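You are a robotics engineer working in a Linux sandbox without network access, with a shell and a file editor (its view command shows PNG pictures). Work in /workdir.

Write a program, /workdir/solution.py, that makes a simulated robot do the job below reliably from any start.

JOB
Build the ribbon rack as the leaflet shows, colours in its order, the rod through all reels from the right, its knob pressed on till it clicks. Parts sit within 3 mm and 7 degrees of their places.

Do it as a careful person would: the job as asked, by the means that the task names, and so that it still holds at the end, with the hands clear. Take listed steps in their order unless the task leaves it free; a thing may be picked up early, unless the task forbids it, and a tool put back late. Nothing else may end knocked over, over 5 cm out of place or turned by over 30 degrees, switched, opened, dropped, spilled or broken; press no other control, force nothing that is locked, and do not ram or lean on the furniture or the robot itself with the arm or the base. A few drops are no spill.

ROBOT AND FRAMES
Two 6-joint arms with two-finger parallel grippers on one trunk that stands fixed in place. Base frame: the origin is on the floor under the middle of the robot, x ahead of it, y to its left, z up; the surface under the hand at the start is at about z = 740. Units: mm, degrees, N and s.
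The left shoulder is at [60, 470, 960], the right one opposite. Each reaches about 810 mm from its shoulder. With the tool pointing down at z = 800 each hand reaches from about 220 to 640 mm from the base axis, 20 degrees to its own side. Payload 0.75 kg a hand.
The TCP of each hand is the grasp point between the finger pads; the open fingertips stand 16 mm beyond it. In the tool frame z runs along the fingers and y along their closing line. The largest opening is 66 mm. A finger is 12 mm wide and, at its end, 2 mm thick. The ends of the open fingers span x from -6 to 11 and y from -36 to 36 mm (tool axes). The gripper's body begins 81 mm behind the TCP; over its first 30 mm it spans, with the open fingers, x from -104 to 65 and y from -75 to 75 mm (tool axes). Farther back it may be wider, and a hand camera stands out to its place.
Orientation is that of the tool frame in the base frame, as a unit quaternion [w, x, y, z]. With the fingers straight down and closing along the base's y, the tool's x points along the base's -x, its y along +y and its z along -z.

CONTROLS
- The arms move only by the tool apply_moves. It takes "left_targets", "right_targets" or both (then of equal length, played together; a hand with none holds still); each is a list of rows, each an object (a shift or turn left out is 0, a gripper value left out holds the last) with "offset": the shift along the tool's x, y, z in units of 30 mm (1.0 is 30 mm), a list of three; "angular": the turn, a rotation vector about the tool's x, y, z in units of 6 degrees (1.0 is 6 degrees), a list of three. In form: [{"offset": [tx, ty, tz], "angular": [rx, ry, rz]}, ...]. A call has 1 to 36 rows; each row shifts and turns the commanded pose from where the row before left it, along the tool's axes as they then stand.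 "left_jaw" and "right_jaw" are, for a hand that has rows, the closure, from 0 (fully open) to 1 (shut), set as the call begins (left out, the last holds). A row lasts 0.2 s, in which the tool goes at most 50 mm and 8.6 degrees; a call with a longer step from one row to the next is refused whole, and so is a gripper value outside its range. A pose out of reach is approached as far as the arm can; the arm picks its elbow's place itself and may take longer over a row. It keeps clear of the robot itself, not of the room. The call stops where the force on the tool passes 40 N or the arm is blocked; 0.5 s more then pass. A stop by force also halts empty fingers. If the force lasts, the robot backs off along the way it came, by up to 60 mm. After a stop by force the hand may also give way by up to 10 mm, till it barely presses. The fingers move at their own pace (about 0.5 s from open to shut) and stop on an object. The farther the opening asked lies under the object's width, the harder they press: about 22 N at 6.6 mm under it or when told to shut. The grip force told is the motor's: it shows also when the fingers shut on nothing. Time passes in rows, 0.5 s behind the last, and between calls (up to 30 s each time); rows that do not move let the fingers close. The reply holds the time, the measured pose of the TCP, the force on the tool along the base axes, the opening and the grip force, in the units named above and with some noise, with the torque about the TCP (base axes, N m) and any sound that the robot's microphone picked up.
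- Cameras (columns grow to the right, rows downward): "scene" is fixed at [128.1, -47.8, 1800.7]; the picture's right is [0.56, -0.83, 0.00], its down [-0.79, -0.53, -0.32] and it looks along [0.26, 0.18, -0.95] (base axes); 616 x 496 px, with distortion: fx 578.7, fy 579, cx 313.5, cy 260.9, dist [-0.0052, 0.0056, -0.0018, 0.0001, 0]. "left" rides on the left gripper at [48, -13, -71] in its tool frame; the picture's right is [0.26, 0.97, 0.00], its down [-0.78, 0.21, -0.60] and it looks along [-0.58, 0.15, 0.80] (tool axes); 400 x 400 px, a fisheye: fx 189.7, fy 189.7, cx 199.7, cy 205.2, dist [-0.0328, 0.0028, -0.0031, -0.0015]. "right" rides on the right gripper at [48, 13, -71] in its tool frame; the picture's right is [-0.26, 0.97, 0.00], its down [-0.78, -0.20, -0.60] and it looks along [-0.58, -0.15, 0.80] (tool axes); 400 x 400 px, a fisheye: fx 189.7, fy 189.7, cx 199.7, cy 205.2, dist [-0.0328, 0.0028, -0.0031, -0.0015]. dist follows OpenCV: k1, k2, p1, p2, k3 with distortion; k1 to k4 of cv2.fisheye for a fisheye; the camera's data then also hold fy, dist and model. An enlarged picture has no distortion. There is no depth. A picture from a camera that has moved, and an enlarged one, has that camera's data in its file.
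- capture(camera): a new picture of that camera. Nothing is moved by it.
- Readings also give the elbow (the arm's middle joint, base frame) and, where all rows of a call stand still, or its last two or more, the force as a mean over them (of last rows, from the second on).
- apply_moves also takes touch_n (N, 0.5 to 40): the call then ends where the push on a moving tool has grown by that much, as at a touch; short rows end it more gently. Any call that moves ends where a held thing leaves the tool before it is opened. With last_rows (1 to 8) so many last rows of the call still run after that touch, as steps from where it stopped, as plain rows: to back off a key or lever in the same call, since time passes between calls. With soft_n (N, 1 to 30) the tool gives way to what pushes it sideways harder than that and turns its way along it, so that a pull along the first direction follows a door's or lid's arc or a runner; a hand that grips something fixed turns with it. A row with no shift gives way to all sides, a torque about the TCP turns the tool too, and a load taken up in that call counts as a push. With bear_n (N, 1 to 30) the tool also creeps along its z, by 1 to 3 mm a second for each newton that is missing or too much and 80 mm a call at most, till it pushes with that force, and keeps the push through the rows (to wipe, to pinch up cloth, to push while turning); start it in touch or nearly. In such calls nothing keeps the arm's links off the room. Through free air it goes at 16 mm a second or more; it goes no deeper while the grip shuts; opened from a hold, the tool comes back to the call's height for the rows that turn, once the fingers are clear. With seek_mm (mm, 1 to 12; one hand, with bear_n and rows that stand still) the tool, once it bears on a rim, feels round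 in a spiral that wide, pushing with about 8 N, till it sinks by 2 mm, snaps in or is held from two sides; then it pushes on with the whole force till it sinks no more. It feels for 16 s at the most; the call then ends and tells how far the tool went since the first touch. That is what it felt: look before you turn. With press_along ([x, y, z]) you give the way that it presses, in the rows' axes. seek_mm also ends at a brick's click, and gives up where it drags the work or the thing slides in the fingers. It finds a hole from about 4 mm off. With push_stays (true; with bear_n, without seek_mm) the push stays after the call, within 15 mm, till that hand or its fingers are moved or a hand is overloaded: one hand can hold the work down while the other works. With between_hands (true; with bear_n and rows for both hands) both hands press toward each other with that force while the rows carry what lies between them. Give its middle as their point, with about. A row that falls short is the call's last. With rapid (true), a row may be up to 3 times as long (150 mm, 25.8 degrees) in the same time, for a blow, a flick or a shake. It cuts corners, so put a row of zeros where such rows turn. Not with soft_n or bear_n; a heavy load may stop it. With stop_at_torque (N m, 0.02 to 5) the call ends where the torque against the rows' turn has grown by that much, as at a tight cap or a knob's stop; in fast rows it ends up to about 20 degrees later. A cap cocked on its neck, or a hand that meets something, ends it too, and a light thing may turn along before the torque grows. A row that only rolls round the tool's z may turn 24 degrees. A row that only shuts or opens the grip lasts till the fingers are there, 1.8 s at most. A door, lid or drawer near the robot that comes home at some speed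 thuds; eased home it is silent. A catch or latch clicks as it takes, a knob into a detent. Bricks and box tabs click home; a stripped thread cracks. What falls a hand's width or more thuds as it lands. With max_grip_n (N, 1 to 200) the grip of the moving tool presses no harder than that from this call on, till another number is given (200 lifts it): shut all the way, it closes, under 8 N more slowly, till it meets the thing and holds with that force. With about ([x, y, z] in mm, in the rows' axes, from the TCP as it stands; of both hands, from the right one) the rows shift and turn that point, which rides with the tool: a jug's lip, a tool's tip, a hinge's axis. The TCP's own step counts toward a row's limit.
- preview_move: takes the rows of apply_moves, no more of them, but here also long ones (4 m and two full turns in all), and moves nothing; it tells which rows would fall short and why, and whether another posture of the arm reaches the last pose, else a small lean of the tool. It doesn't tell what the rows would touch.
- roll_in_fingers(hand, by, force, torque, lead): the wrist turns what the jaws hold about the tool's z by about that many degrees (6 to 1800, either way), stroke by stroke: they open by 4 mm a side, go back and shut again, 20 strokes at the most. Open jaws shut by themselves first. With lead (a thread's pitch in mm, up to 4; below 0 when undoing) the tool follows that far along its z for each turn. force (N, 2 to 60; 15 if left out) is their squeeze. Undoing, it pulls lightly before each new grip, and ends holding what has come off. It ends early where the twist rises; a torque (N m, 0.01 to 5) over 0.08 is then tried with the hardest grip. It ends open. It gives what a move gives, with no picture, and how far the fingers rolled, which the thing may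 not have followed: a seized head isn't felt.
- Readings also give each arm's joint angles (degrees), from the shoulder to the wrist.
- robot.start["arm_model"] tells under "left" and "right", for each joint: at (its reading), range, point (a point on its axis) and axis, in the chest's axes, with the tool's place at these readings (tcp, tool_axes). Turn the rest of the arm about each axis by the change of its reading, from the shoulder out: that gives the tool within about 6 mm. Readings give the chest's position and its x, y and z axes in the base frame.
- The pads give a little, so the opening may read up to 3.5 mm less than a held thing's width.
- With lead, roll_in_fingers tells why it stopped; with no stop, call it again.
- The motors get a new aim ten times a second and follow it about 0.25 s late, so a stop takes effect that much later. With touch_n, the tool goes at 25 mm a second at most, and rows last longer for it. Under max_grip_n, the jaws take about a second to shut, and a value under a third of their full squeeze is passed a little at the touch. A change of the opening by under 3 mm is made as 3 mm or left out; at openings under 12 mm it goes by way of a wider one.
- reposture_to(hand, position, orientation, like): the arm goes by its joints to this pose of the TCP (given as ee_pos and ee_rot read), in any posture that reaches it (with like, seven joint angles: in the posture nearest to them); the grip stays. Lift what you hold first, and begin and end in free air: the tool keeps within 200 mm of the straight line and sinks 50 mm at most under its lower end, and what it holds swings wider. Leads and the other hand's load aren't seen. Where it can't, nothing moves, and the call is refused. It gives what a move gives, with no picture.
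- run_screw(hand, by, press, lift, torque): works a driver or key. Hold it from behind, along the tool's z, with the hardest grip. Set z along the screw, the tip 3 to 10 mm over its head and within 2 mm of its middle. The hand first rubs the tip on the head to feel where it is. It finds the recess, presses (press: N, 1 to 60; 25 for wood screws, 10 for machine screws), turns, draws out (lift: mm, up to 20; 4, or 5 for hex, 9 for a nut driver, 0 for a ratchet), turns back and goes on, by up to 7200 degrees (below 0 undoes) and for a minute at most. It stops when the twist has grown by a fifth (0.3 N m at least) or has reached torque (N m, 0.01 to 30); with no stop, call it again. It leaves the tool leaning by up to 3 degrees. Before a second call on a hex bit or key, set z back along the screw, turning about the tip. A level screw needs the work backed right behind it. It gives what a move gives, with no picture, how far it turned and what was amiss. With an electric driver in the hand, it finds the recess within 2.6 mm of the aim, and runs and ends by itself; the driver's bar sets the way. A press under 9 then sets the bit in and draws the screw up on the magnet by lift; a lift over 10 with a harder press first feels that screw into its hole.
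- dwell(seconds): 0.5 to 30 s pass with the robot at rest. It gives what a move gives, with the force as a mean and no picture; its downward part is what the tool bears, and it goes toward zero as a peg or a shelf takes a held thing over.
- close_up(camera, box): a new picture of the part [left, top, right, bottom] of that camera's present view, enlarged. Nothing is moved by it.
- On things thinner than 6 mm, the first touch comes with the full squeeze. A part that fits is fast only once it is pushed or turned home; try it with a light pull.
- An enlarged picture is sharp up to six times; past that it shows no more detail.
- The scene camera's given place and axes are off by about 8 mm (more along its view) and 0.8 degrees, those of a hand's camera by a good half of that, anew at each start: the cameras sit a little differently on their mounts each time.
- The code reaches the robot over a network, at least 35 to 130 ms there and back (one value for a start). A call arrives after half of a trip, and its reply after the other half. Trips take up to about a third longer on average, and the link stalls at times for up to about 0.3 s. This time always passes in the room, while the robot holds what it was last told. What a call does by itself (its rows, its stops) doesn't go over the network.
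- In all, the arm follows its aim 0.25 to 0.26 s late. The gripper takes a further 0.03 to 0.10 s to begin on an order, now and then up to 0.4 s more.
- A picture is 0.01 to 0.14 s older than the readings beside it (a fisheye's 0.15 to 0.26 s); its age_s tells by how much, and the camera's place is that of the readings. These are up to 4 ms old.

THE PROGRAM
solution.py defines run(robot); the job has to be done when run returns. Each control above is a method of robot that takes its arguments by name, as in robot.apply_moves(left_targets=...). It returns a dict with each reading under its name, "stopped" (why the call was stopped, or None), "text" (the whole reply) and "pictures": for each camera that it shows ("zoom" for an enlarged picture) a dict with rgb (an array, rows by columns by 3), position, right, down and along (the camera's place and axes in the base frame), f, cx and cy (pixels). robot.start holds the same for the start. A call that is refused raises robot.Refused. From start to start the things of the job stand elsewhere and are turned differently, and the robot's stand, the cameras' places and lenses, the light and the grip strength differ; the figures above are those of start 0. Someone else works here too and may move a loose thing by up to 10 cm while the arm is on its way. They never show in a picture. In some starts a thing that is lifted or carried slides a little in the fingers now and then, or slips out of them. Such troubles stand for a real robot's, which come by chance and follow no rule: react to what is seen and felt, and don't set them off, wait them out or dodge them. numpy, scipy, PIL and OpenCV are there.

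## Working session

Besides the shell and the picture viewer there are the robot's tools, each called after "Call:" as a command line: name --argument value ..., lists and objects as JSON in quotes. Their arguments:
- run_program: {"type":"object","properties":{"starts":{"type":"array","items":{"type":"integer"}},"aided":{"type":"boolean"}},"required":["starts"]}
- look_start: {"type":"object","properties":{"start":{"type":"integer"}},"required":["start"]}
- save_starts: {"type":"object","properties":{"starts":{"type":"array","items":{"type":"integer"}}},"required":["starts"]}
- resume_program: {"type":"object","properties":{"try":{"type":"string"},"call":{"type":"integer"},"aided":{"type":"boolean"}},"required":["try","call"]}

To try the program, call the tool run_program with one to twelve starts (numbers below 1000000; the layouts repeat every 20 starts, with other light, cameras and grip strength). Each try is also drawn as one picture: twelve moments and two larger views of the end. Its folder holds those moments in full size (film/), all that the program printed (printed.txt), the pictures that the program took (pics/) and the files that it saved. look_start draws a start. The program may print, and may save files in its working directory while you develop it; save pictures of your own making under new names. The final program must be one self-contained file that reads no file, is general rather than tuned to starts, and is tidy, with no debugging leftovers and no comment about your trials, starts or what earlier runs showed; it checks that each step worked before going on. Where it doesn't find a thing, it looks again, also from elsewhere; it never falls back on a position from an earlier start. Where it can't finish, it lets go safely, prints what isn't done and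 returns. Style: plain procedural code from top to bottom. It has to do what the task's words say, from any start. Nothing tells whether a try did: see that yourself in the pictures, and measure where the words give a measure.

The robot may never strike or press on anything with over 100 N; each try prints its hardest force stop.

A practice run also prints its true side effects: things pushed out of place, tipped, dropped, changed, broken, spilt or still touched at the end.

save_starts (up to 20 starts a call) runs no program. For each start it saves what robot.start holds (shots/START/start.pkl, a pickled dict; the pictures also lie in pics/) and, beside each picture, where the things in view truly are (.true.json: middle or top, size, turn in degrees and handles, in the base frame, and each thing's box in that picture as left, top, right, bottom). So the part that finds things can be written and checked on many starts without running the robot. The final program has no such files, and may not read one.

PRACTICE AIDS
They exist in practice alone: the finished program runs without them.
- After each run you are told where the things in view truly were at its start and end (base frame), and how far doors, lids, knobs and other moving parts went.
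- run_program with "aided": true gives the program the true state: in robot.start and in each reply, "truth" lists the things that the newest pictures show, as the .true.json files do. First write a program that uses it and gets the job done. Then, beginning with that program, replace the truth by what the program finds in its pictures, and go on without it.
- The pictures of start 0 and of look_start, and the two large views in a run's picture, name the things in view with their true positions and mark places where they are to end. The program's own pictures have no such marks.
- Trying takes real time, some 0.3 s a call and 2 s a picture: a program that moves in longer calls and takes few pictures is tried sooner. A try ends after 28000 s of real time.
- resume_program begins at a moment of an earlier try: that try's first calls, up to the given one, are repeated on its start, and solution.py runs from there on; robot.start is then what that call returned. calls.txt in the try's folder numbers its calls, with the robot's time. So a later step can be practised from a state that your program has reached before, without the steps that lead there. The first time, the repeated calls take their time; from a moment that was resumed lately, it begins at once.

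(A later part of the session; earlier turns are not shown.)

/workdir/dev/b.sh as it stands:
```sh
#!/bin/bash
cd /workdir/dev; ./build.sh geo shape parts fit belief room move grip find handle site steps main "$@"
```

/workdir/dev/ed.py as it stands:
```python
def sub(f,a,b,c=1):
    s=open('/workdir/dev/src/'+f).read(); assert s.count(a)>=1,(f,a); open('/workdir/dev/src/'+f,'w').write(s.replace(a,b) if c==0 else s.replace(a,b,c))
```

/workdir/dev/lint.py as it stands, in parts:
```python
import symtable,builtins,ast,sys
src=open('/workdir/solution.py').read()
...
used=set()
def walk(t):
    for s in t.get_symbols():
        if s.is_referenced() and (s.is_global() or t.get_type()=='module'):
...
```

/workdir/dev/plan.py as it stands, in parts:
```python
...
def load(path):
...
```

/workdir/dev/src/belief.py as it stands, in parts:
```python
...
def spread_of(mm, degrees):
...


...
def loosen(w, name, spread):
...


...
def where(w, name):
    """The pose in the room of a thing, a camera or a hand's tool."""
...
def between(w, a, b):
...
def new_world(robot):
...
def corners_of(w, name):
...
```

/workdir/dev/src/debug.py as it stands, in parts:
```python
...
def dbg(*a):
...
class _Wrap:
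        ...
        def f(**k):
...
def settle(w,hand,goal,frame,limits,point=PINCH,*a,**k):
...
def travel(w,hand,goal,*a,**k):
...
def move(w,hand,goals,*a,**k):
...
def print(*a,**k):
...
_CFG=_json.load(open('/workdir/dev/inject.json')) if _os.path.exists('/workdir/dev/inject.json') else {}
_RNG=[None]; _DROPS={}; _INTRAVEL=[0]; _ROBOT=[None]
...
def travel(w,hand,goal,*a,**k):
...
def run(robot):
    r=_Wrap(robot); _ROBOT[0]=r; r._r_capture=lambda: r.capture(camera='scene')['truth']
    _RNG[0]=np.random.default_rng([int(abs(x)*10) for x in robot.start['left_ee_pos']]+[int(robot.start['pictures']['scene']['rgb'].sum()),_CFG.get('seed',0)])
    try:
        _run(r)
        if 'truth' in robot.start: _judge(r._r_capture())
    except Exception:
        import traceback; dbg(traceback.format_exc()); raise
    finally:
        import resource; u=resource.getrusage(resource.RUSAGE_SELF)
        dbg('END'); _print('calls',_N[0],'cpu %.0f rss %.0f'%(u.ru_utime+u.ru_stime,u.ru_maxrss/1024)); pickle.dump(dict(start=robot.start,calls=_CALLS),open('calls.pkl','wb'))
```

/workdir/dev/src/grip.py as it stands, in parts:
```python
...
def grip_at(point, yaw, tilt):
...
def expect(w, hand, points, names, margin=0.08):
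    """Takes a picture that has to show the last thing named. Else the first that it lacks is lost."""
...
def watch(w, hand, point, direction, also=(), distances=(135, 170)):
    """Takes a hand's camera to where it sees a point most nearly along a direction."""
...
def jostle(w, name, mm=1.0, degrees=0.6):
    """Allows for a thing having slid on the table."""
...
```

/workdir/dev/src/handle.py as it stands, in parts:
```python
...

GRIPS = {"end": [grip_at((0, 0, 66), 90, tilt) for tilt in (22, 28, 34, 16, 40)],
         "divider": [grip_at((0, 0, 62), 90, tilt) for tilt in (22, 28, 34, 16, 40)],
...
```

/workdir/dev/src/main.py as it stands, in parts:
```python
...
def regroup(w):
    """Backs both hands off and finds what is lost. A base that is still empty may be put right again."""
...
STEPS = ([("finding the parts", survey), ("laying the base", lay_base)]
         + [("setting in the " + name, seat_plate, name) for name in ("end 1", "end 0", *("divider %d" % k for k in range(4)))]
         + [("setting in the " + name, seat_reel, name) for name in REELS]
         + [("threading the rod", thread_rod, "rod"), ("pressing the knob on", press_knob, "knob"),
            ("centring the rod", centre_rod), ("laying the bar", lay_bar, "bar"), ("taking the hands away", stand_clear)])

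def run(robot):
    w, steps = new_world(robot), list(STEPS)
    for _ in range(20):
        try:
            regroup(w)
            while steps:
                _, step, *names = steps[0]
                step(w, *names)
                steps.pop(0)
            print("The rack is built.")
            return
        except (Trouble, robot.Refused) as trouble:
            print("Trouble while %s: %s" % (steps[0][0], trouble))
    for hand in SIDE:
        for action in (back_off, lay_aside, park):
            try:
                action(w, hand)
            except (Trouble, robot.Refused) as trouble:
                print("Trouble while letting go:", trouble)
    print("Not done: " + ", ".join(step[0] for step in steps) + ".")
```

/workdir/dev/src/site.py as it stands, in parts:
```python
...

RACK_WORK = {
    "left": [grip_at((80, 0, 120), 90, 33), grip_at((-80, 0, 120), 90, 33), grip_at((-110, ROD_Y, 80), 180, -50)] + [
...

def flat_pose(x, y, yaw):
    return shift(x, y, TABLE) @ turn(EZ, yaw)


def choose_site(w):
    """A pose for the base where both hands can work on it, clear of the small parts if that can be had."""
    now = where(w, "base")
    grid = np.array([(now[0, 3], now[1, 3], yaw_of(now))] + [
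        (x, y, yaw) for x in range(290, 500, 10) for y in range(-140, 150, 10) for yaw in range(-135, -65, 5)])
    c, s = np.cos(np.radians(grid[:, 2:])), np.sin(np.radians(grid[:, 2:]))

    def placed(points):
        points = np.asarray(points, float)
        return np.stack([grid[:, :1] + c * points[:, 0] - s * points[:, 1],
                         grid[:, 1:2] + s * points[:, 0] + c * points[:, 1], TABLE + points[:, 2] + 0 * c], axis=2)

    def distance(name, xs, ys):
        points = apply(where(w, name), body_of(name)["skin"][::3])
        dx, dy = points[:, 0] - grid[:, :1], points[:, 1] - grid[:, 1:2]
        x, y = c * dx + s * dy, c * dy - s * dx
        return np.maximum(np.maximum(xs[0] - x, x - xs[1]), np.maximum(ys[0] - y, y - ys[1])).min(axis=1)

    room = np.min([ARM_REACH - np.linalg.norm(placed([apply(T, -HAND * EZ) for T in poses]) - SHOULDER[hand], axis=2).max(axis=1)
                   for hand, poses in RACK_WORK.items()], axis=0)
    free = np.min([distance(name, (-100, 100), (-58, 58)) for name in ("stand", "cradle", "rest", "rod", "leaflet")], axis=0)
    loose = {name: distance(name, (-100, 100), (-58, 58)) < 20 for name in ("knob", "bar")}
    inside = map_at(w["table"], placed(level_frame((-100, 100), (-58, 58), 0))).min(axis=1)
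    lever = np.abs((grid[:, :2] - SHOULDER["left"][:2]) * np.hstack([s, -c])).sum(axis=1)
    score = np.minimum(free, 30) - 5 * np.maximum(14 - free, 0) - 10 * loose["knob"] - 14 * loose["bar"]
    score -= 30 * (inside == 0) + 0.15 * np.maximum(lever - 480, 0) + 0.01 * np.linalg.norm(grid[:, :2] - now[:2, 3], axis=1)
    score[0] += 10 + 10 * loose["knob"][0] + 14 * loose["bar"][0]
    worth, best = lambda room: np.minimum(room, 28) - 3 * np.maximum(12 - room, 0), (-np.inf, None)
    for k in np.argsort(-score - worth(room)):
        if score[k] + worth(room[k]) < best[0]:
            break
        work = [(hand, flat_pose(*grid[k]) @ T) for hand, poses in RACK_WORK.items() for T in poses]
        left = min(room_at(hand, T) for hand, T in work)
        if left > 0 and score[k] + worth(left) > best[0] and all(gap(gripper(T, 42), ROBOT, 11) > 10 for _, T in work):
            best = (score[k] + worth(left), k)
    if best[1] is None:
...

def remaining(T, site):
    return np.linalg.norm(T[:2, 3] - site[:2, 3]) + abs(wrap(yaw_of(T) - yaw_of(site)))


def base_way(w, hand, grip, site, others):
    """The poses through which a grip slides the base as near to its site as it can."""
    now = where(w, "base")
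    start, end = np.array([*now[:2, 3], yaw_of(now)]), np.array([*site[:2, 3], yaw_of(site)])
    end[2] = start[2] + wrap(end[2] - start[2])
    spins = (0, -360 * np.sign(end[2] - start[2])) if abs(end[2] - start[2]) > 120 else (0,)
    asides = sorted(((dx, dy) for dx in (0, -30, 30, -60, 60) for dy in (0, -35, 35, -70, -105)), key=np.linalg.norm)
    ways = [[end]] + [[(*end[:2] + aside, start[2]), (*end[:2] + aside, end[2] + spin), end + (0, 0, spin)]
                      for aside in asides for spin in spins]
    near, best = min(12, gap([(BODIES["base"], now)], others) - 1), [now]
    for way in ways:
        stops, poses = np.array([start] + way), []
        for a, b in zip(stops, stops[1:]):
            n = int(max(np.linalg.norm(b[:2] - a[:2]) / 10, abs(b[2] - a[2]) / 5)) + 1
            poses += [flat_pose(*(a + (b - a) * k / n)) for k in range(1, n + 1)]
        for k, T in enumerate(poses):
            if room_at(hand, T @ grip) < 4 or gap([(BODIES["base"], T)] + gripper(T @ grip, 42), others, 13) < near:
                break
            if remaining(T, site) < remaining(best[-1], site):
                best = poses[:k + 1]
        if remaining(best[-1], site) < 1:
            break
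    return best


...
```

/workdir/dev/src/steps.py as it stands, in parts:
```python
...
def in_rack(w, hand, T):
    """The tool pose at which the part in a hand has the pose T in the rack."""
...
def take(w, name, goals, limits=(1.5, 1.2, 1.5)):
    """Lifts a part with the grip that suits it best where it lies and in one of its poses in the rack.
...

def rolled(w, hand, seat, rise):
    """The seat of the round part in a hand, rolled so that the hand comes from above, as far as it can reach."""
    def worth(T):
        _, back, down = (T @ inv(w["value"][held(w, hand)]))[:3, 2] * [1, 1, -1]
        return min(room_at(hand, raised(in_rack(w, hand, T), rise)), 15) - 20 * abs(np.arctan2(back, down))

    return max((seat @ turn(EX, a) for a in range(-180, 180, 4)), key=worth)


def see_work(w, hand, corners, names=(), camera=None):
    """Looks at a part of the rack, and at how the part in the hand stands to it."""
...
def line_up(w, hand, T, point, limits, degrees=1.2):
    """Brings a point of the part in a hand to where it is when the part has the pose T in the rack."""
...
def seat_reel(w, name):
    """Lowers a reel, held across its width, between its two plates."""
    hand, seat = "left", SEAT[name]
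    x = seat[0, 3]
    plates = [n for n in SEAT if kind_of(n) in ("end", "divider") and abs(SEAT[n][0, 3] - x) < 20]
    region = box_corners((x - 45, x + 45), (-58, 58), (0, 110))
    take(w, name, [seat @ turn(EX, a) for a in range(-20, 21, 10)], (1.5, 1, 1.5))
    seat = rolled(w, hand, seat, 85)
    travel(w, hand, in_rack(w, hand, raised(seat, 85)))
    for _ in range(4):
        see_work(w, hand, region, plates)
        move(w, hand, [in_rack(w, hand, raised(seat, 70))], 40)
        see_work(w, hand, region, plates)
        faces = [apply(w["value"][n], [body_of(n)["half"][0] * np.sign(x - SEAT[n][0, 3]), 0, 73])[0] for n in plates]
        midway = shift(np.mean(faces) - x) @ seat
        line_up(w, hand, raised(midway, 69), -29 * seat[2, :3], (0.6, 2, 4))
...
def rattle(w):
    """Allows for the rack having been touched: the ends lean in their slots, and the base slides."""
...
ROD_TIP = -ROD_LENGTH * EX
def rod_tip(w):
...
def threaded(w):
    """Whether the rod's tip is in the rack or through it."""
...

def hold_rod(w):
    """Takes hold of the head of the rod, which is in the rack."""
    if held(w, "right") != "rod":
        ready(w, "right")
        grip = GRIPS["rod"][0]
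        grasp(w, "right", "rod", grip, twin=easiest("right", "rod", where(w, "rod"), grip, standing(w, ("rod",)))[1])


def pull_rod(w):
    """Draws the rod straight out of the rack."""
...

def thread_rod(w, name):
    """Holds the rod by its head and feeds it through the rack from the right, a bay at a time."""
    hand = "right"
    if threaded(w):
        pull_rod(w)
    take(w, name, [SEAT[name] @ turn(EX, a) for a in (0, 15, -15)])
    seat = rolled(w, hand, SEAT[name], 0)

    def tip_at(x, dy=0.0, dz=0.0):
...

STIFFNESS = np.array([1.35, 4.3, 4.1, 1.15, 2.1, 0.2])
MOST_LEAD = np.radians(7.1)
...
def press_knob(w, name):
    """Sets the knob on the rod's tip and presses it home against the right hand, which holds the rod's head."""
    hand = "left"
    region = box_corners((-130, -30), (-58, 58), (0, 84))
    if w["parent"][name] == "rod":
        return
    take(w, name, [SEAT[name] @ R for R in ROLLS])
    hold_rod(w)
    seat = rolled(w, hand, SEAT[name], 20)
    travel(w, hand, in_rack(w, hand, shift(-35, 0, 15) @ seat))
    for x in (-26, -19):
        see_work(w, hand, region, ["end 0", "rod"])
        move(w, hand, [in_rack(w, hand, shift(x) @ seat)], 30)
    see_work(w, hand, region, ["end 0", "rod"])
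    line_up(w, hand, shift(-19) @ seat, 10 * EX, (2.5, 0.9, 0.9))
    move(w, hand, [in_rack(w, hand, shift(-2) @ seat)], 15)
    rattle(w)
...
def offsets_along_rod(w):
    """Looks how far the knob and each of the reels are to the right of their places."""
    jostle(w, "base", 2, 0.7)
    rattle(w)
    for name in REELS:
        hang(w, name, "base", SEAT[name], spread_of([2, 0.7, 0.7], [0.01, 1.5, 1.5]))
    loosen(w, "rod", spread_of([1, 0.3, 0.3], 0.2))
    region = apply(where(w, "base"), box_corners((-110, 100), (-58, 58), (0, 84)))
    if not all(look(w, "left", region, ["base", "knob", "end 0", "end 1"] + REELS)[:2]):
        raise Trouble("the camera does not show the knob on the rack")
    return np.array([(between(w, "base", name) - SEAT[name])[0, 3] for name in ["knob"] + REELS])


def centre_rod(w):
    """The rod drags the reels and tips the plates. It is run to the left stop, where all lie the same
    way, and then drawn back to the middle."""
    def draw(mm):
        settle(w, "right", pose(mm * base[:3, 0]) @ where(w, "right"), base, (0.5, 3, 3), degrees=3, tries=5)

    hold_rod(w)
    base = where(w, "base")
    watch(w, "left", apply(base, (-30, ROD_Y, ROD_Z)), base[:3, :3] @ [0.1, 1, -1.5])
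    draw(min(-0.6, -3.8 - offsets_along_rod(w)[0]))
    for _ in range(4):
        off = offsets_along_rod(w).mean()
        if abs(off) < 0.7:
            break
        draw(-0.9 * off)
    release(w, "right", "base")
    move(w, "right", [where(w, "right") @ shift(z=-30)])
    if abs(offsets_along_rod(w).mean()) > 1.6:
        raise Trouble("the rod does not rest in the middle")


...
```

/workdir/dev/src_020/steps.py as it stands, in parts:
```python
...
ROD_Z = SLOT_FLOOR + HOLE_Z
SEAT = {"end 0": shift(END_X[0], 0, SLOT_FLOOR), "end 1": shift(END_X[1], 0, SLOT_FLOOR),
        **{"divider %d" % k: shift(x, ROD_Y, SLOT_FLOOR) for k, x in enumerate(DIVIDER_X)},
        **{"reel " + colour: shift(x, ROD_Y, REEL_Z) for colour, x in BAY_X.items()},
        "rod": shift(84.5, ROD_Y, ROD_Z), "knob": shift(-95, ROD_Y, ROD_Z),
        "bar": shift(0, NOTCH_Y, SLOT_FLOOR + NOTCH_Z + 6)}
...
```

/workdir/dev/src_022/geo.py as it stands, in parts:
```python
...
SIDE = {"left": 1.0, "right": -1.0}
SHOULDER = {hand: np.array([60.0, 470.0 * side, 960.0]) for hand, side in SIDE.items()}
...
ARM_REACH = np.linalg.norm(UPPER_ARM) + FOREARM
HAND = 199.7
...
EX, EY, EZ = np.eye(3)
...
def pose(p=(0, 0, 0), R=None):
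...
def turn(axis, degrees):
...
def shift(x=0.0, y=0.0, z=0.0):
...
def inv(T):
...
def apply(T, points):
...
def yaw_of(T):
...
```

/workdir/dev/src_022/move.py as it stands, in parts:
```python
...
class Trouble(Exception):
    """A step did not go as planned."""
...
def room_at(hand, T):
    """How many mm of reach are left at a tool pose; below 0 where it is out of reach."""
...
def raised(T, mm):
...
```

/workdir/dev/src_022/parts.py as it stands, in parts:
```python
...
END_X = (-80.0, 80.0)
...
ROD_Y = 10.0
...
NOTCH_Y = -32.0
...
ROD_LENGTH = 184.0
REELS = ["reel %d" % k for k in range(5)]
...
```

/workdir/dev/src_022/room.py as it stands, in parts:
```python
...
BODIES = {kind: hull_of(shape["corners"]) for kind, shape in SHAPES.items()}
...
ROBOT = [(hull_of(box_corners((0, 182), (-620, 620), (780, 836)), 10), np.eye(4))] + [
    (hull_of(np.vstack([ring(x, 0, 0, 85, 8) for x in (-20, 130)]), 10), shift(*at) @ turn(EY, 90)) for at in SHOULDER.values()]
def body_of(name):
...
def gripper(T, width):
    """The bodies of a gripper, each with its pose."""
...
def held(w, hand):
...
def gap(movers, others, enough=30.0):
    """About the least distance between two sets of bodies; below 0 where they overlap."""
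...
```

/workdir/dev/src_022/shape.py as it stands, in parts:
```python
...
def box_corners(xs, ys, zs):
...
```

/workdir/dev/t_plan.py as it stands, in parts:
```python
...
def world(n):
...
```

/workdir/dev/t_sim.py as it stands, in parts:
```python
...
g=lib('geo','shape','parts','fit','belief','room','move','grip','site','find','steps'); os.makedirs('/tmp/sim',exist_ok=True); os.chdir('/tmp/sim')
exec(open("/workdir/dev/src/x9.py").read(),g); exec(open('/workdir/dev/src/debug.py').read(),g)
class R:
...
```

View /workdir/dev/v.png

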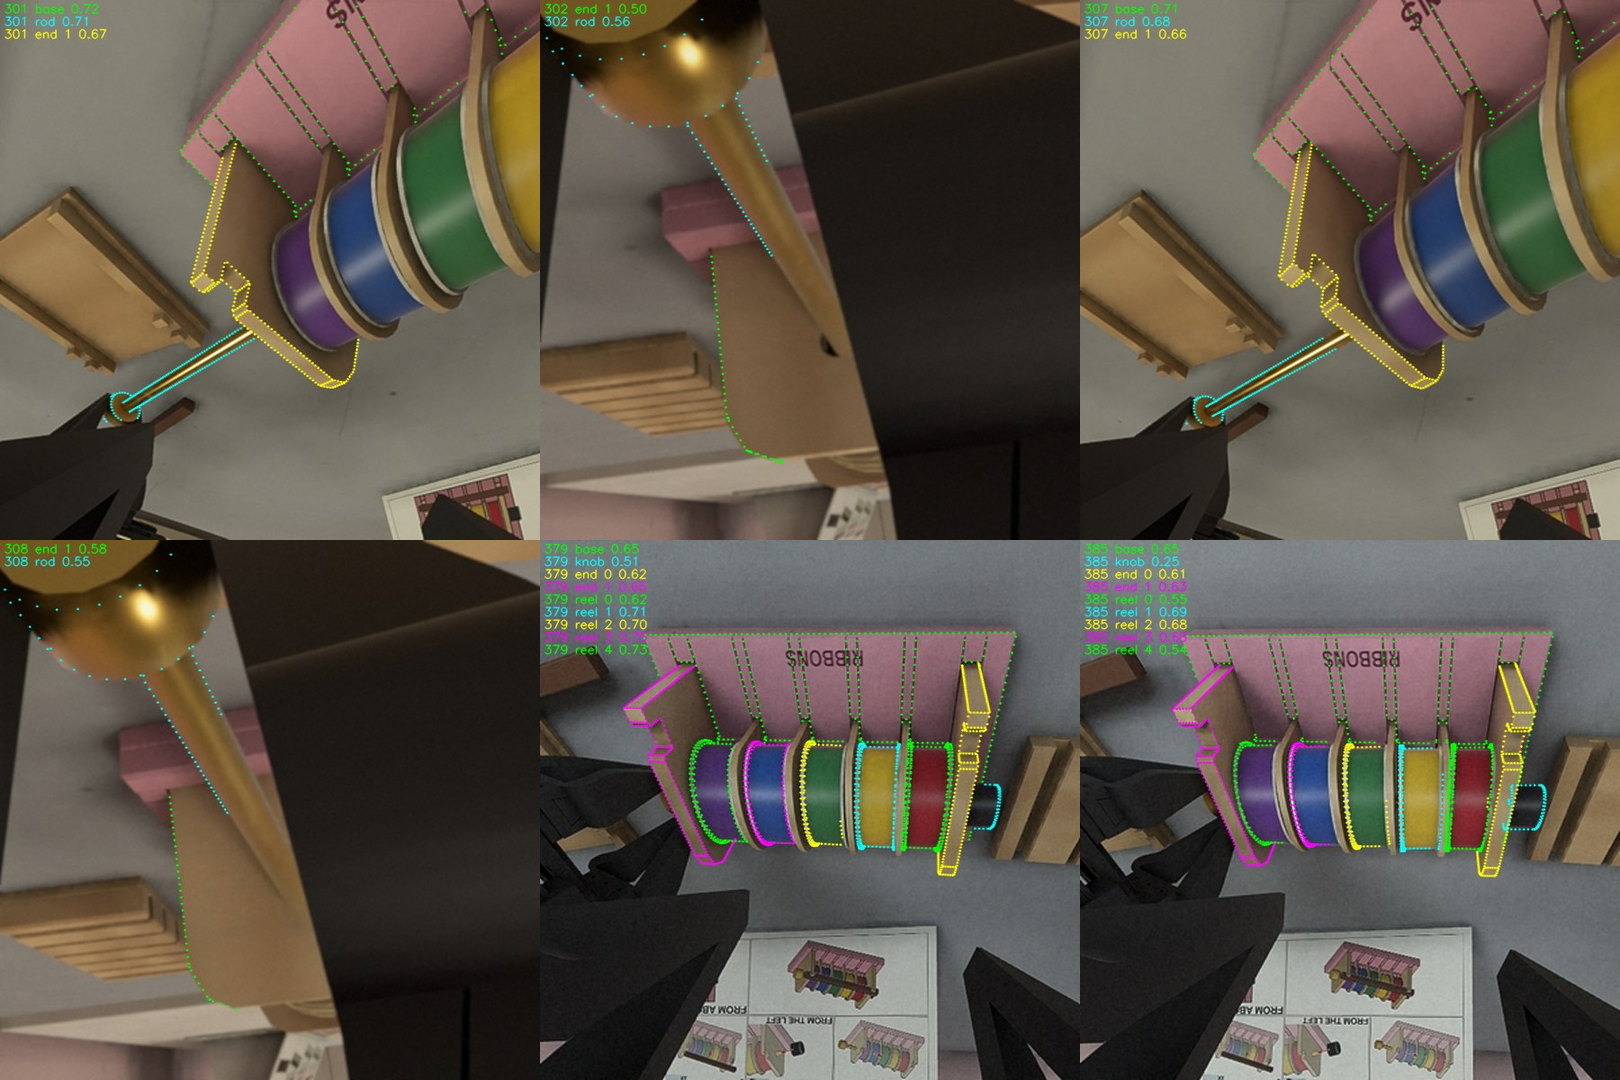

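```bash
cd /workdir/dev; cp -r src src_023; cat > /tmp/e1.py <<'EOF'
import sys; sys.path.insert(0,'/workdir/dev')
from ed import sub
# ---- rod
s=open('/workdir/dev/src/steps.py').read()
a=s.index('def thread_rod'); b=s.index('STIFFNESS = ')
s=s[:a]+'''def draw_rod(w, mm):
    """Moves the rod, which is in the rack, to the right."""
    base = where(w, "base")
    settle(w, "right", pose(mm * base[:3, 0]) @ where(w, "right"), base, (0.5, 3, 3), degrees=3, tries=5)


def thread_rod(w, name):
    """Holds the rod by its head and feeds it through the rack from the right, a bay at a time."""
    hand = "right"
    if threaded(w):
        pull_rod(w)
    take(w, name, [SEAT[name] @ turn(EX, a) for a in (0, 15, -15)])
    seat = rolled(w, hand, SEAT[name], (215, 0, 10))

    def tip_at(x, dy=0.0, dz=0.0):
        return shift(x + ROD_LENGTH - seat[0, 3], dy, dz) @ seat

    def see_tip():
        rattle(w)
        see_work(w, hand, box_corners((0, rod_tip(w)[0] + 150), (-58, 58), (0, 84)), ["end 1"], "left")

    travel(w, hand, in_rack(w, hand, tip_at(115, 0, 10)))
    base = where(w, "base")
    mouth, entering = apply(base, (95, ROD_Y, ROD_Z)), gripper(in_rack(w, hand, tip_at(65)), 42)
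    watch(w, "left", mouth, base[:3, :3] @ [-0.3, -0.1, -1], entering)
    see_tip()
    move(w, hand, [in_rack(w, hand, tip_at(93))], 30)
    see_tip()
    watch(w, "left", mouth, base[:3, :3] @ [-0.3, 1, -0.5], entering)
    for aside in ((0, 0), (0, 0), (2, 2), (-2, -2), (-2, 2), (2, -2)):
        see_tip()
        line_up(w, hand, tip_at(91, *aside), ROD_TIP, (3, 1, 1), 0.8)
        move(w, hand, [in_rack(w, hand, tip_at(72, aside[0], aside[1] + 1))], 20)
        see_tip()
        if rod_tip(w)[0] < 78:
            break
        move(w, hand, [in_rack(w, hand, tip_at(93))], 30)
    else:
        raise Trouble("the rod does not find the first hole")
    watch(w, "left", apply(base, (-95, ROD_Y, ROD_Z)), base[:3, :3] @ [0.3, 1, -0.7])
    expect(w, "left", corners_of(w, "base"), ["base"])
    drift = np.zeros(2)
    for x in (56, 31, 0, -31, -62, -100):
        for aside in ((0, 0.5), (0, 2.5), (2, 1), (-2, 1), (0, -2)):
            move(w, hand, [in_rack(w, hand, tip_at(x, *(aside - drift)))], 20)
            jostle(w, "base", 3, 1)
            expect(w, "left", corners_of(w, "base"), ["base"])
            if rod_tip(w)[0] < x + 7:
                drift += 0.7 * ((between(w, "base", name) - seat)[1:3, 3] - aside)
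                break
            move(w, hand, [in_rack(w, hand, tip_at(rod_tip(w)[0] + 10))], 20)
        else:
            raise Trouble("the rod does not get through")
    for _ in range(4):
        rattle(w)
        loosen(w, name, spread_of([1.5, 0.3, 0.3], 0.1))
        see_work(w, hand, box_corners((-110, -30), (-58, 58), (0, 84)), ["end 0"], "left")
        short = (between(w, "base", name) - seat)[0, 3]
        if short < 1.5:
            return
        draw_rod(w, -0.5 - short)
    raise Trouble("the rod is not home")


'''+s[b:]
open('/workdir/dev/src/steps.py','w').write(s)
sub('steps.py','''    def draw(mm):
        settle(w, "right", pose(mm * base[:3, 0]) @ where(w, "right"), base, (0.5, 3, 3), degrees=3, tries=5)

    hold_rod(w)
''','''    hold_rod(w)
''')
sub('steps.py','    draw(min(-0.6,','    draw_rod(w, min(-0.6,')
sub('steps.py','        draw(-0.9 * off)','        draw_rod(w, -0.9 * off)')
sub('steps.py','''["base", "knob", "end 0", "end 1"] + REELS)[:2]):''','''["base", "end 0", "knob", "end 1"] + REELS)[:3]):''')
sub('steps.py','''def rolled(w, hand, seat, rise):
    """The seat of the round part in a hand, rolled so that the hand comes from above, as far as it can reach."""
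    def worth(T):
        _, back, down = (T @ inv(w["value"][held(w, hand)]))[:3, 2] * [1, 1, -1]
        return min(room_at(hand, raised(in_rack(w, hand, T), rise)), 15) - 20 * abs(np.arctan2(back, down))
''','''def rolled(w, hand, seat, approach):
    """The seat of the round part in a hand, rolled so that the hand comes from above, as far as it
    has room there and where it approaches from."""
    def worth(T):
        _, back, down = (T @ inv(w["value"][held(w, hand)]))[:3, 2] * [1, 1, -1]
        room = min(leeway(hand, in_rack(w, hand, U)) for U in (T, shift(*approach) @ T))
        return min(room, 15) - 20 * abs(np.arctan2(back, down))
''')
sub('steps.py','rolled(w, hand, seat, 85)','rolled(w, hand, seat, (0, 0, 85))')
sub('steps.py','rolled(w, hand, SEAT[name], 20)','rolled(w, hand, SEAT[name], (-35, 0, 15))')
# ---- site
sub('handle.py','(22, 28, 34, 16, 40)]','(22, 28, 34, 16, 40, 46)]',1)
s=open('/workdir/dev/src/site.py').read()
a=s.index('RACK_WORK = {'); b=s.index('def flat_pose')
s=s[:a]+'''# The poses that a hand has to reach over the rack, each with others that would do instead.
RACK_WORK = [("left", [grip_at((x, 0, 120), 90, tilt) for tilt in (33, 45)]) for x in END_X]
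RACK_WORK += [("left", [shift(x, ROD_Y, 122) @ turn(EX, roll) @ grip_at((0, 0, 0), 0, tilt) for roll in (15, 30)])
              for x, tilt in ((62, 15), (0, 10), (-62, 0))]
RACK_WORK += [("right", [shift(x, ROD_Y, 65) @ turn(EX, roll) @ grip_at((0, 0, 0), 180, 25) for roll in (0, -20)]) for x in (95, 300)]
RACK_WORK += [("left", [grip_at((-110, ROD_Y, 80), 180, -50)]), ("right", [grip_at((0, NOTCH_Y, 120), 180, 20)])]


def leeway(hand, T):
    """How many mm a hand has to spare at a pose, in its reach and before the robot itself."""
    room = room_at(hand, T)
    return room if room < 0 else min(room, 3 * gap(gripper(T, 42), ROBOT, 20) - 30)


'''+s[b:]
a=s.index('    room = np.min([ARM_REACH'); b=s.index('    free = np.min(')
s=s[:a]+'''    def least(rooms):
        return np.min([np.max([np.minimum(room, most) for room, most in zip(ways, (28, 14))], axis=0) for ways in rooms], axis=0)

    room = least([ARM_REACH - np.linalg.norm(placed([apply(T, -HAND * EZ) for T in poses]) - SHOULDER[hand], axis=2).T
                  for hand, poses in RACK_WORK])
'''+s[b:]
a=s.index('    worth, best = lambda room'); b=s.index('def remaining')
s=s[:a]+'''    worth, best = lambda room: room - 3 * np.maximum(10 - room, 0), (-np.inf, 0)
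    for k in np.argsort(-score - worth(room)):
        if score[k] + worth(room[k]) < best[0]:
            break
        left = least([[leeway(hand, flat_pose(*grid[k]) @ T) for T in poses] for hand, poses in RACK_WORK])
        best = max(best, (score[k] + worth(left), k))
    return flat_pose(*grid[best[1]])


'''+s[b:]
s=s.replace('''    near, best = min(12, gap([(BODIES["base"], now)], others) - 1), [now]''','''    near, best = min(gap([(BODIES["base"], T)], others, 13) - 1 for T in (now, site)), [now]''')
s=s.replace('range(290, 500, 10)','range(270, 500, 10)')
open('/workdir/dev/src/site.py','w').write(s)
# ---- main
s=open('/workdir/dev/src/main.py').read()
a=s.index('def run(robot)')
s=s[:a]+'''def carry_out(w, what, step, *names):
    """Does a step, and begins it again after a trouble. Tells whether it got done."""
    for attempt in range(8):
        try:
            if attempt:
                regroup(w)
            step(w, *names)
            return True
        except (Trouble, w["robot"].Refused) as trouble:
            print("Trouble while %s: %s" % (what, trouble))
    return False


def run(robot):
    w, steps = new_world(robot), list(STEPS)
    while steps and carry_out(w, *steps[0]):
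        steps.pop(0)
    if not steps:
        print("The rack is built.")
        return
    for hand in SIDE:
        for action in (back_off, lay_aside, park):
            try:
                action(w, hand)
            except (Trouble, robot.Refused) as trouble:
                print("Trouble while letting go:", trouble)
    print("Not done: " + ", ".join(step[0] for step in steps) + ".")
'''
open('/workdir/dev/src/main.py','w').write(s)
EOF
python3 /tmp/e1.py; cat > t_s3.py <<'EOF'
from t_plan import *
for n in range(20):
    w=world(n); f=lambda k:'%4.0f %4.0f %4.0f'%(*where(w,k)[:2,3],(yaw_of(where(w,k))+180)%180-180 if k!='base' else yaw_of(where(w,k)))
    t=time.time(); s=choose_site(w); t=time.time()-t
    oth=[(body_of(k),where(w,k)) for k in ('stand','cradle','rest','rod')]
    print('%2d'%n,'| base',f('base'),'| site %4.0f %4.0f %4.0f'%(*s[:2,3],yaw_of(s)),'free %.0f'%gap([(BODIES['base'],s)],oth),'room',' '.join('/'.join('%.0f'%leeway(h,s@P) for P in ps) for h,ps in RACK_WORK),'%.1fs'%t)
EOF
python3 t_s3.py
```

```text
 0 | base  445   25  164 | site  450   30 -100 free 30 room 30/30 30/30 30/30 30/30 30/30 30/30 30/30 30 30 0.9s
 1 | base  331  -23  168 | site  310  -10  -95 free 30 room 30/30 30/30 30/30 30/30 30/30 30/30 30/30 30 30 0.9s
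 2 | base  387  -14   71 | site  390  -10 -105 free 30 room 30/30 30/30 30/30 30/30 30/30 30/30 30/30 30 30 0.7s
 3 | base  501   16  -12 | site  450   30 -100 free 28 room 30/30 30/30 30/30 30/30 30/30 30/30 30/30 30 30 0.6s
 4 | base  498  -14 -107 | site  470   30 -100 free 30 room 30/30 22/30 20/30 30/30 30/30 30/30 30/30 30 24 0.5s
 5 | base  449  -22  100 | site  420    0 -105 free 30 room 30/30 30/30 29/30 30/30 30/30 30/30 30/30 30 30 0.5s
 6 | base  453  -69   70 | site  380   60  -75 free 30 room 30/30 30/30 30/30 30/30 30/30 30/21 30/30 30 30 0.8s
 7 | base  457  -72   11 | site  380  -70 -110 free 20 room 30/30 -16/15 -10/30 21/30 30/30 22/30 30/30 30 30 0.7s
 8 | base  482   -3  -77 | site  450   30 -100 free 30 room 30/30 30/30 30/30 30/30 30/30 30/30 30/30 30 30 0.5s
 9 | base  420  -39  121 | site  380  -10 -105 free 30 room 30/30 30/30 30/30 30/30 30/30 30/30 30/30 30 30 0.9s
10 | base  488   31 -134 | site  450   30 -100 free 30 room 30/30 30/30 30/30 30/30 30/30 30/30 30/30 30 30 0.6s
11 | base  451 -273  -86 | site  330  -90 -110 free 16 room 30/30 -16/6 -10/30 27/30 30/30 7/30 -23/14 30 30 2.1s
12 | base  510   10  -68 | site  450   30 -100 free 30 room 30/30 30/30 30/30 30/30 30/30 30/30 30/30 30 30 0.8s
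13 | base  386  114    1 | site  370   90  -85 free 30 room 30/30 30/30 30/30 30/30 30/30 30/30 30/30 30 29 0.8s
14 | base  354 -127 -138 | site  380  -20 -105 free 21 room 30/30 26/30 30/30 30/30 30/30 30/30 30/30 30 30 0.6s
15 | base  483   27  -72 | site  450   30 -100 free 30 room 30/30 30/30 30/30 30/30 30/30 30/30 30/30 30 30 0.8s
16 | base  495  -59 -111 | site  350    0  -95 free 27 room 30/30 30/30 30/30 30/30 30/30 30/30 30/30 30 30 0.6s
17 | base  515   30  -95 | site  420   40  -95 free 30 room 30/30 30/30 30/30 30/30 30/30 30/30 30/30 30 30 0.7s
18 | base  569  -10  -62 | site  490   20  -95 free 28 room 30/30 -16/14 -10/30 26/30 30/30 30/23 30/30 30 17 1.0s
19 | base  456  -60 -102 | site  400  -10 -105 free 30 room 30/30 29/30 30/30 30/30 30/30 30/30 30/30 30 30 0.6s
```

```bash
cd /workdir/dev; cat > /tmp/e2.py <<'EOF'
import sys; sys.path.insert(0,'/workdir/dev')
from ed import sub
sub('site.py','zip(ways, (28, 14))','zip(ways, (28, 9))')
sub('site.py','np.maximum(10 - room, 0)','np.maximum(9 - room, 0)')
sub('debug.py',"    _RNG[0]=np.random","    dbg('CWD',_os.getcwd(),robot.start['left_ee_pos'])\n    if 'truth' not in robot.start or (_CFG.get('only') and not any(np.linalg.norm(np.array(pickle.load(open('/workdir/shots/%d/start.pkl'%k,'rb'))['right_ee_pos'])-robot.start['right_ee_pos'])<3 for k in _CFG['only'])): _CFG.clear()\n    _RNG[0]=np.random")
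EOF
python3 /tmp/e2.py; python3 t_s3.py | cut -c1-130; python3 - <<'EOF'
import pickle
for k in range(20):
    s=pickle.load(open('/workdir/shots/%d/start.pkl'%k,'rb')); print(k,s['left_ee_pos'],s['right_ee_pos'])
EOF
```

```text
 0 | base  445   25  164 | site  450   30 -100 free 30 room 30/30 30/30 30/30 30/30 30/30 30/30 30/30 30 30 0.9s
 1 | base  331  -23  168 | site  310  -10  -95 free 30 room 30/30 30/30 30/30 30/30 30/30 30/30 30/30 30 30 0.7s
 2 | base  387  -14   71 | site  390  -10 -105 free 30 room 30/30 30/30 30/30 30/30 30/30 30/30 30/30 30 30 0.5s
 3 | base  501   16  -12 | site  450   30 -100 free 28 room 30/30 30/30 30/30 30/30 30/30 30/30 30/30 30 30 0.8s
 4 | base  498  -14 -107 | site  470   30 -100 free 30 room 30/30 22/30 20/30 30/30 30/30 30/30 30/30 30 24 0.7s
 5 | base  449  -22  100 | site  420    0 -105 free 30 room 30/30 30/30 29/30 30/30 30/30 30/30 30/30 30 30 0.7s
 6 | base  453  -69   70 | site  380   60  -75 free 30 room 30/30 30/30 30/30 30/30 30/30 30/21 30/30 30 30 0.8s
 7 | base  457  -72   11 | site  380  -70 -110 free 20 room 30/30 -16/15 -10/30 21/30 30/30 22/30 30/30 30 30 0.8s
 8 | base  482   -3  -77 | site  450   30 -100 free 30 room 30/30 30/30 30/30 30/30 30/30 30/30 30/30 30 30 0.8s
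 9 | base  420  -39  121 | site  380  -10 -105 free 30 room 30/30 30/30 30/30 30/30 30/30 30/30 30/30 30 30 0.8s
10 | base  488   31 -134 | site  450   30 -100 free 30 room 30/30 30/30 30/30 30/30 30/30 30/30 30/30 30 30 0.5s
11 | base  451 -273  -86 | site  330  -90 -110 free 16 room 30/30 -16/6 -10/30 27/30 30/30 7/30 -23/14 30 30 2.0s
12 | base  510   10  -68 | site  450   30 -100 free 30 room 30/30 30/30 30/30 30/30 30/30 30/30 30/30 30 30 0.6s
13 | base  386  114    1 | site  370   90  -85 free 30 room 30/30 30/30 30/30 30/30 30/30 30/30 30/30 30 29 0.6s
14 | base  354 -127 -138 | site  380  -20 -105 free 21 room 30/30 26/30 30/30 30/30 30/30 30/30 30/30 30 30 0.8s
15 | base  483   27  -72 | site  450   30 -100 free 30 room 30/30 30/30 30/30 30/30 30/30 30/30 30/30 30 30 0.8s
16 | base  495  -59 -111 | site  350    0  -95 free 27 room 30/30 30/30 30/30 30/30 30/30 30/30 30/30 30 30 1.0s
17 | base  515   30  -95 | site  420   40  -95 free 30 room 30/30 30/30 30/30 30/30 30/30 30/30 30/30 30 30 0.5s
18 | base  569  -10  -62 | site  490   20  -95 free 28 room 30/30 -16/14 -10/30 26/30 30/30 30/23 30/30 30 17 0.7s
19 | base  456  -60 -102 | site  400  -10 -105 free 30 room 30/30 29/30 30/30 30/30 30/30 30/30 30/30 30 30 0.7s
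0 [385.0, 329.4, 993.1] [351.9, -16.4, 951.9]
1 [376.9, 178.6, 983.3] [336.1, -105.0, 1007.2]
2 [346.0, 233.1, 1060.4] [284.6, -45.1, 1076.5]
3 [347.6, 231.6, 1065.0] [340.6, -90.0, 1005.1]
4 [480.6, 350.4, 979.0] [285.0, -45.3, 1080.0]
5 [367.9, 197.3, 1039.6] [270.4, -101.0, 1065.5]
6 [266.4, 112.1, 1062.0] [370.6, -190.2, 995.5]
7 [336.6, 105.1, 977.7] [383.0, -164.0, 978.9]
8 [326.0, 135.2, 1057.5] [337.4, -100.8, 991.4]
9 [362.1, 206.8, 1031.4] [379.6, -171.7, 981.0]
10 [351.9, 225.7, 1066.5] [277.2, -76.8, 1043.3]
11 [351.2, 7.1, 951.7] [410.1, -317.6, 1045.5]
12 [440.1, 324.8, 981.1] [344.9, -72.4, 1011.8]
13 [339.9, 390.5, 1055.7] [287.2, -19.8, 1021.9]
14 [328.3, 129.3, 982.5] [323.4, -141.8, 1063.5]
15 [352.3, 289.7, 985.3] [350.3, -38.8, 1007.9]
16 [312.3, 164.1, 1048.2] [340.2, -90.5, 1007.3]
17 [334.3, 251.0, 1007.8] [276.7, -80.0, 1069.7]
18 [386.8, 280.2, 1067.5] [331.5, -119.5, 994.8]
19 [320.8, 147.3, 1046.4] [267.5, -108.2, 1075.7]
```

Call:
save_starts --starts '[20,31,51]'

```text
shots/20: start.pkl, pics/000_scene.true.json, pics/000_right.true.json, pics/000_left.true.json
shots/31: start.pkl, pics/000_scene.true.json, pics/000_right.true.json, pics/000_left.true.json
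shots/51: start.pkl, pics/000_scene.true.json, pics/000_right.true.json, pics/000_left.true.json
```

```bash
cd /workdir/dev; python3 - <<'EOF'
import pickle
for k in (20,31,51):
    s=pickle.load(open('/workdir/shots/%d/start.pkl'%k,'rb')); print(k,s['left_ee_pos'],s['right_ee_pos'])
import sys; sys.path.insert(0,'/workdir/dev')
from ed import sub
sub('site.py','score = np.minimum(free, 30) - 5 * np.maximum(14 - free, 0)','score = 0.5 * np.minimum(free, 30) - 5 * np.maximum(14 - free, 0)')
EOF
python3 t_s3.py | cut -c1-130
echo '{"end":0.25,"divider":0.15,"reel":0.15,"rod":0.4,"knob":0.5,"bar":0.4,"most":1,"rows":14,"seed":0,"only":[0,2,3,4,5,9]}' > inject.json; ./b.sh debug; python3 lint.py
```

```text
20 [449.4, 355.9, 986.6] [351.7, -20.0, 951.6]
31 [351.3, 8.0, 951.7] [395.1, -298.8, 1050.3]
51 [346.0, 65.2, 1025.1] [423.8, -425.9, 1079.0]
 0 | base  445   25  164 | site  450   30 -100 free 30 room 30/30 30/30 30/30 30/30 30/30 30/30 30/30 30 30 0.8s
 1 | base  331  -23  168 | site  310  -10  -95 free 30 room 30/30 30/30 30/30 30/30 30/30 30/30 30/30 30 30 0.8s
 2 | base  387  -14   71 | site  390  -10 -105 free 30 room 30/30 30/30 30/30 30/30 30/30 30/30 30/30 30 30 0.5s
 3 | base  501   16  -12 | site  450   30 -100 free 28 room 30/30 30/30 30/30 30/30 30/30 30/30 30/30 30 30 0.7s
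 4 | base  498  -14 -107 | site  470   30 -100 free 30 room 30/30 22/30 20/30 30/30 30/30 30/30 30/30 30 24 0.6s
 5 | base  449  -22  100 | site  420    0 -105 free 30 room 30/30 30/30 29/30 30/30 30/30 30/30 30/30 30 30 0.5s
 6 | base  453  -69   70 | site  380   60  -75 free 30 room 30/30 30/30 30/30 30/30 30/30 30/21 30/30 30 30 0.6s
 7 | base  457  -72   11 | site  350  -60 -110 free 19 room 30/30 9/30 14/30 30/30 30/30 13/30 -2/30 30 30 0.8s
 8 | base  482   -3  -77 | site  450   30 -100 free 30 room 30/30 30/30 30/30 30/30 30/30 30/30 30/30 30 30 0.6s
 9 | base  420  -39  121 | site  380  -10 -105 free 30 room 30/30 30/30 30/30 30/30 30/30 30/30 30/30 30 30 0.6s
10 | base  488   31 -134 | site  450   30 -100 free 30 room 30/30 30/30 30/30 30/30 30/30 30/30 30/30 30 30 1.0s
11 | base  451 -273  -86 | site  330  -90 -110 free 16 room 30/30 -16/6 -10/30 27/30 30/30 7/30 -23/14 30 30 2.2s
12 | base  510   10  -68 | site  450   30 -100 free 30 room 30/30 30/30 30/30 30/30 30/30 30/30 30/30 30 30 0.8s
13 | base  386  114    1 | site  370   90  -85 free 30 room 30/30 30/30 30/30 30/30 30/30 30/30 30/30 30 29 0.6s
14 | base  354 -127 -138 | site  380  -20 -105 free 21 room 30/30 26/30 30/30 30/30 30/30 30/30 30/30 30 30 0.7s
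15 | base  483   27  -72 | site  450   30 -100 free 30 room 30/30 30/30 30/30 30/30 30/30 30/30 30/30 30 30 0.7s
16 | base  495  -59 -111 | site  350    0  -95 free 27 room 30/30 30/30 30/30 30/30 30/30 30/30 30/30 30 30 0.7s
17 | base  515   30  -95 | site  420   40  -95 free 30 room 30/30 30/30 30/30 30/30 30/30 30/30 30/30 30 30 0.6s
18 | base  569  -10  -62 | site  490   20  -95 free 28 room 30/30 -16/14 -10/30 26/30 30/30 30/23 30/30 30 17 0.6s
19 | base  456  -60 -102 | site  400  -10 -105 free 30 room 30/30 29/30 30/30 30/30 30/30 30/30 30/30 30 30 0.6s
shadows run in load_world
unused globals ['_stepwrap', '_truth', 'load_world', 'seat_plate', 'seat_reel']
```

```bash
cd /workdir/dev; python3 - <<'EOF'
import sys; sys.path.insert(0,'/workdir/dev')
s=open('src/debug.py').read()
a=s.index("    if 'truth' not in robot.start or"); b=s.index("    _RNG[0]=np.random")
s=s[:a]+'''    def _same(k):
        ts=_json.load(open('/workdir/shots/%d/pics/000_scene.true.json'%k))['things']
        return sum(t['name']==u['name'] and np.linalg.norm(np.subtract(t['centre'],u['centre']))<2 for t in ts for u in robot.start['truth'])>2
    if 'truth' not in robot.start or (_CFG.get('only') and not any(_same(k) for k in _CFG['only'])): _CFG.clear()
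'''+s[b:]
open('src/debug.py','w').write(s)
import json
for k in (0,20,11,31):
    print(k,[(t['name'],t['centre']) for t in json.load(open('/workdir/shots/%d/pics/000_scene.true.json'%k))['things']][:5])
EOF
./b.sh debug; python3 lint.py
```

```text
0 [('ribbon rack base', [445.0, 25.0, 752.0]), ('rack end', [430.0, 492.0, 784.0]), ('rack divider', [436.0, 453.0, 783.0]), ('rack divider', [443.0, 413.0, 783.0]), ('rack divider', [449.0, 374.0, 783.0])]
20 [('ribbon rack base', [445.0, 25.0, 752.0]), ('rack end', [430.0, 492.0, 784.0]), ('rack divider', [437.0, 453.0, 783.0]), ('rack divider', [443.0, 413.0, 783.0]), ('rack divider', [449.0, 374.0, 783.0])]
11 [('ribbon rack base', [451.0, -273.0, 752.0]), ('rack end', [480.0, 217.0, 784.0]), ('rack divider', [469.0, 178.0, 783.0]), ('rack divider', [459.0, 139.0, 783.0]), ('rack divider', [449.0, 101.0, 783.0])]
31 [('ribbon rack base', [451.0, -273.0, 752.0]), ('rack end', [480.0, 217.0, 784.0]), ('rack divider', [469.0, 178.0, 783.0]), ('rack divider', [459.0, 139.0, 783.0]), ('rack divider', [449.0, 100.0, 783.0])]
shadows run in load_world
unused globals ['_stepwrap', '_truth', 'load_world', 'seat_plate', 'seat_reel']
```

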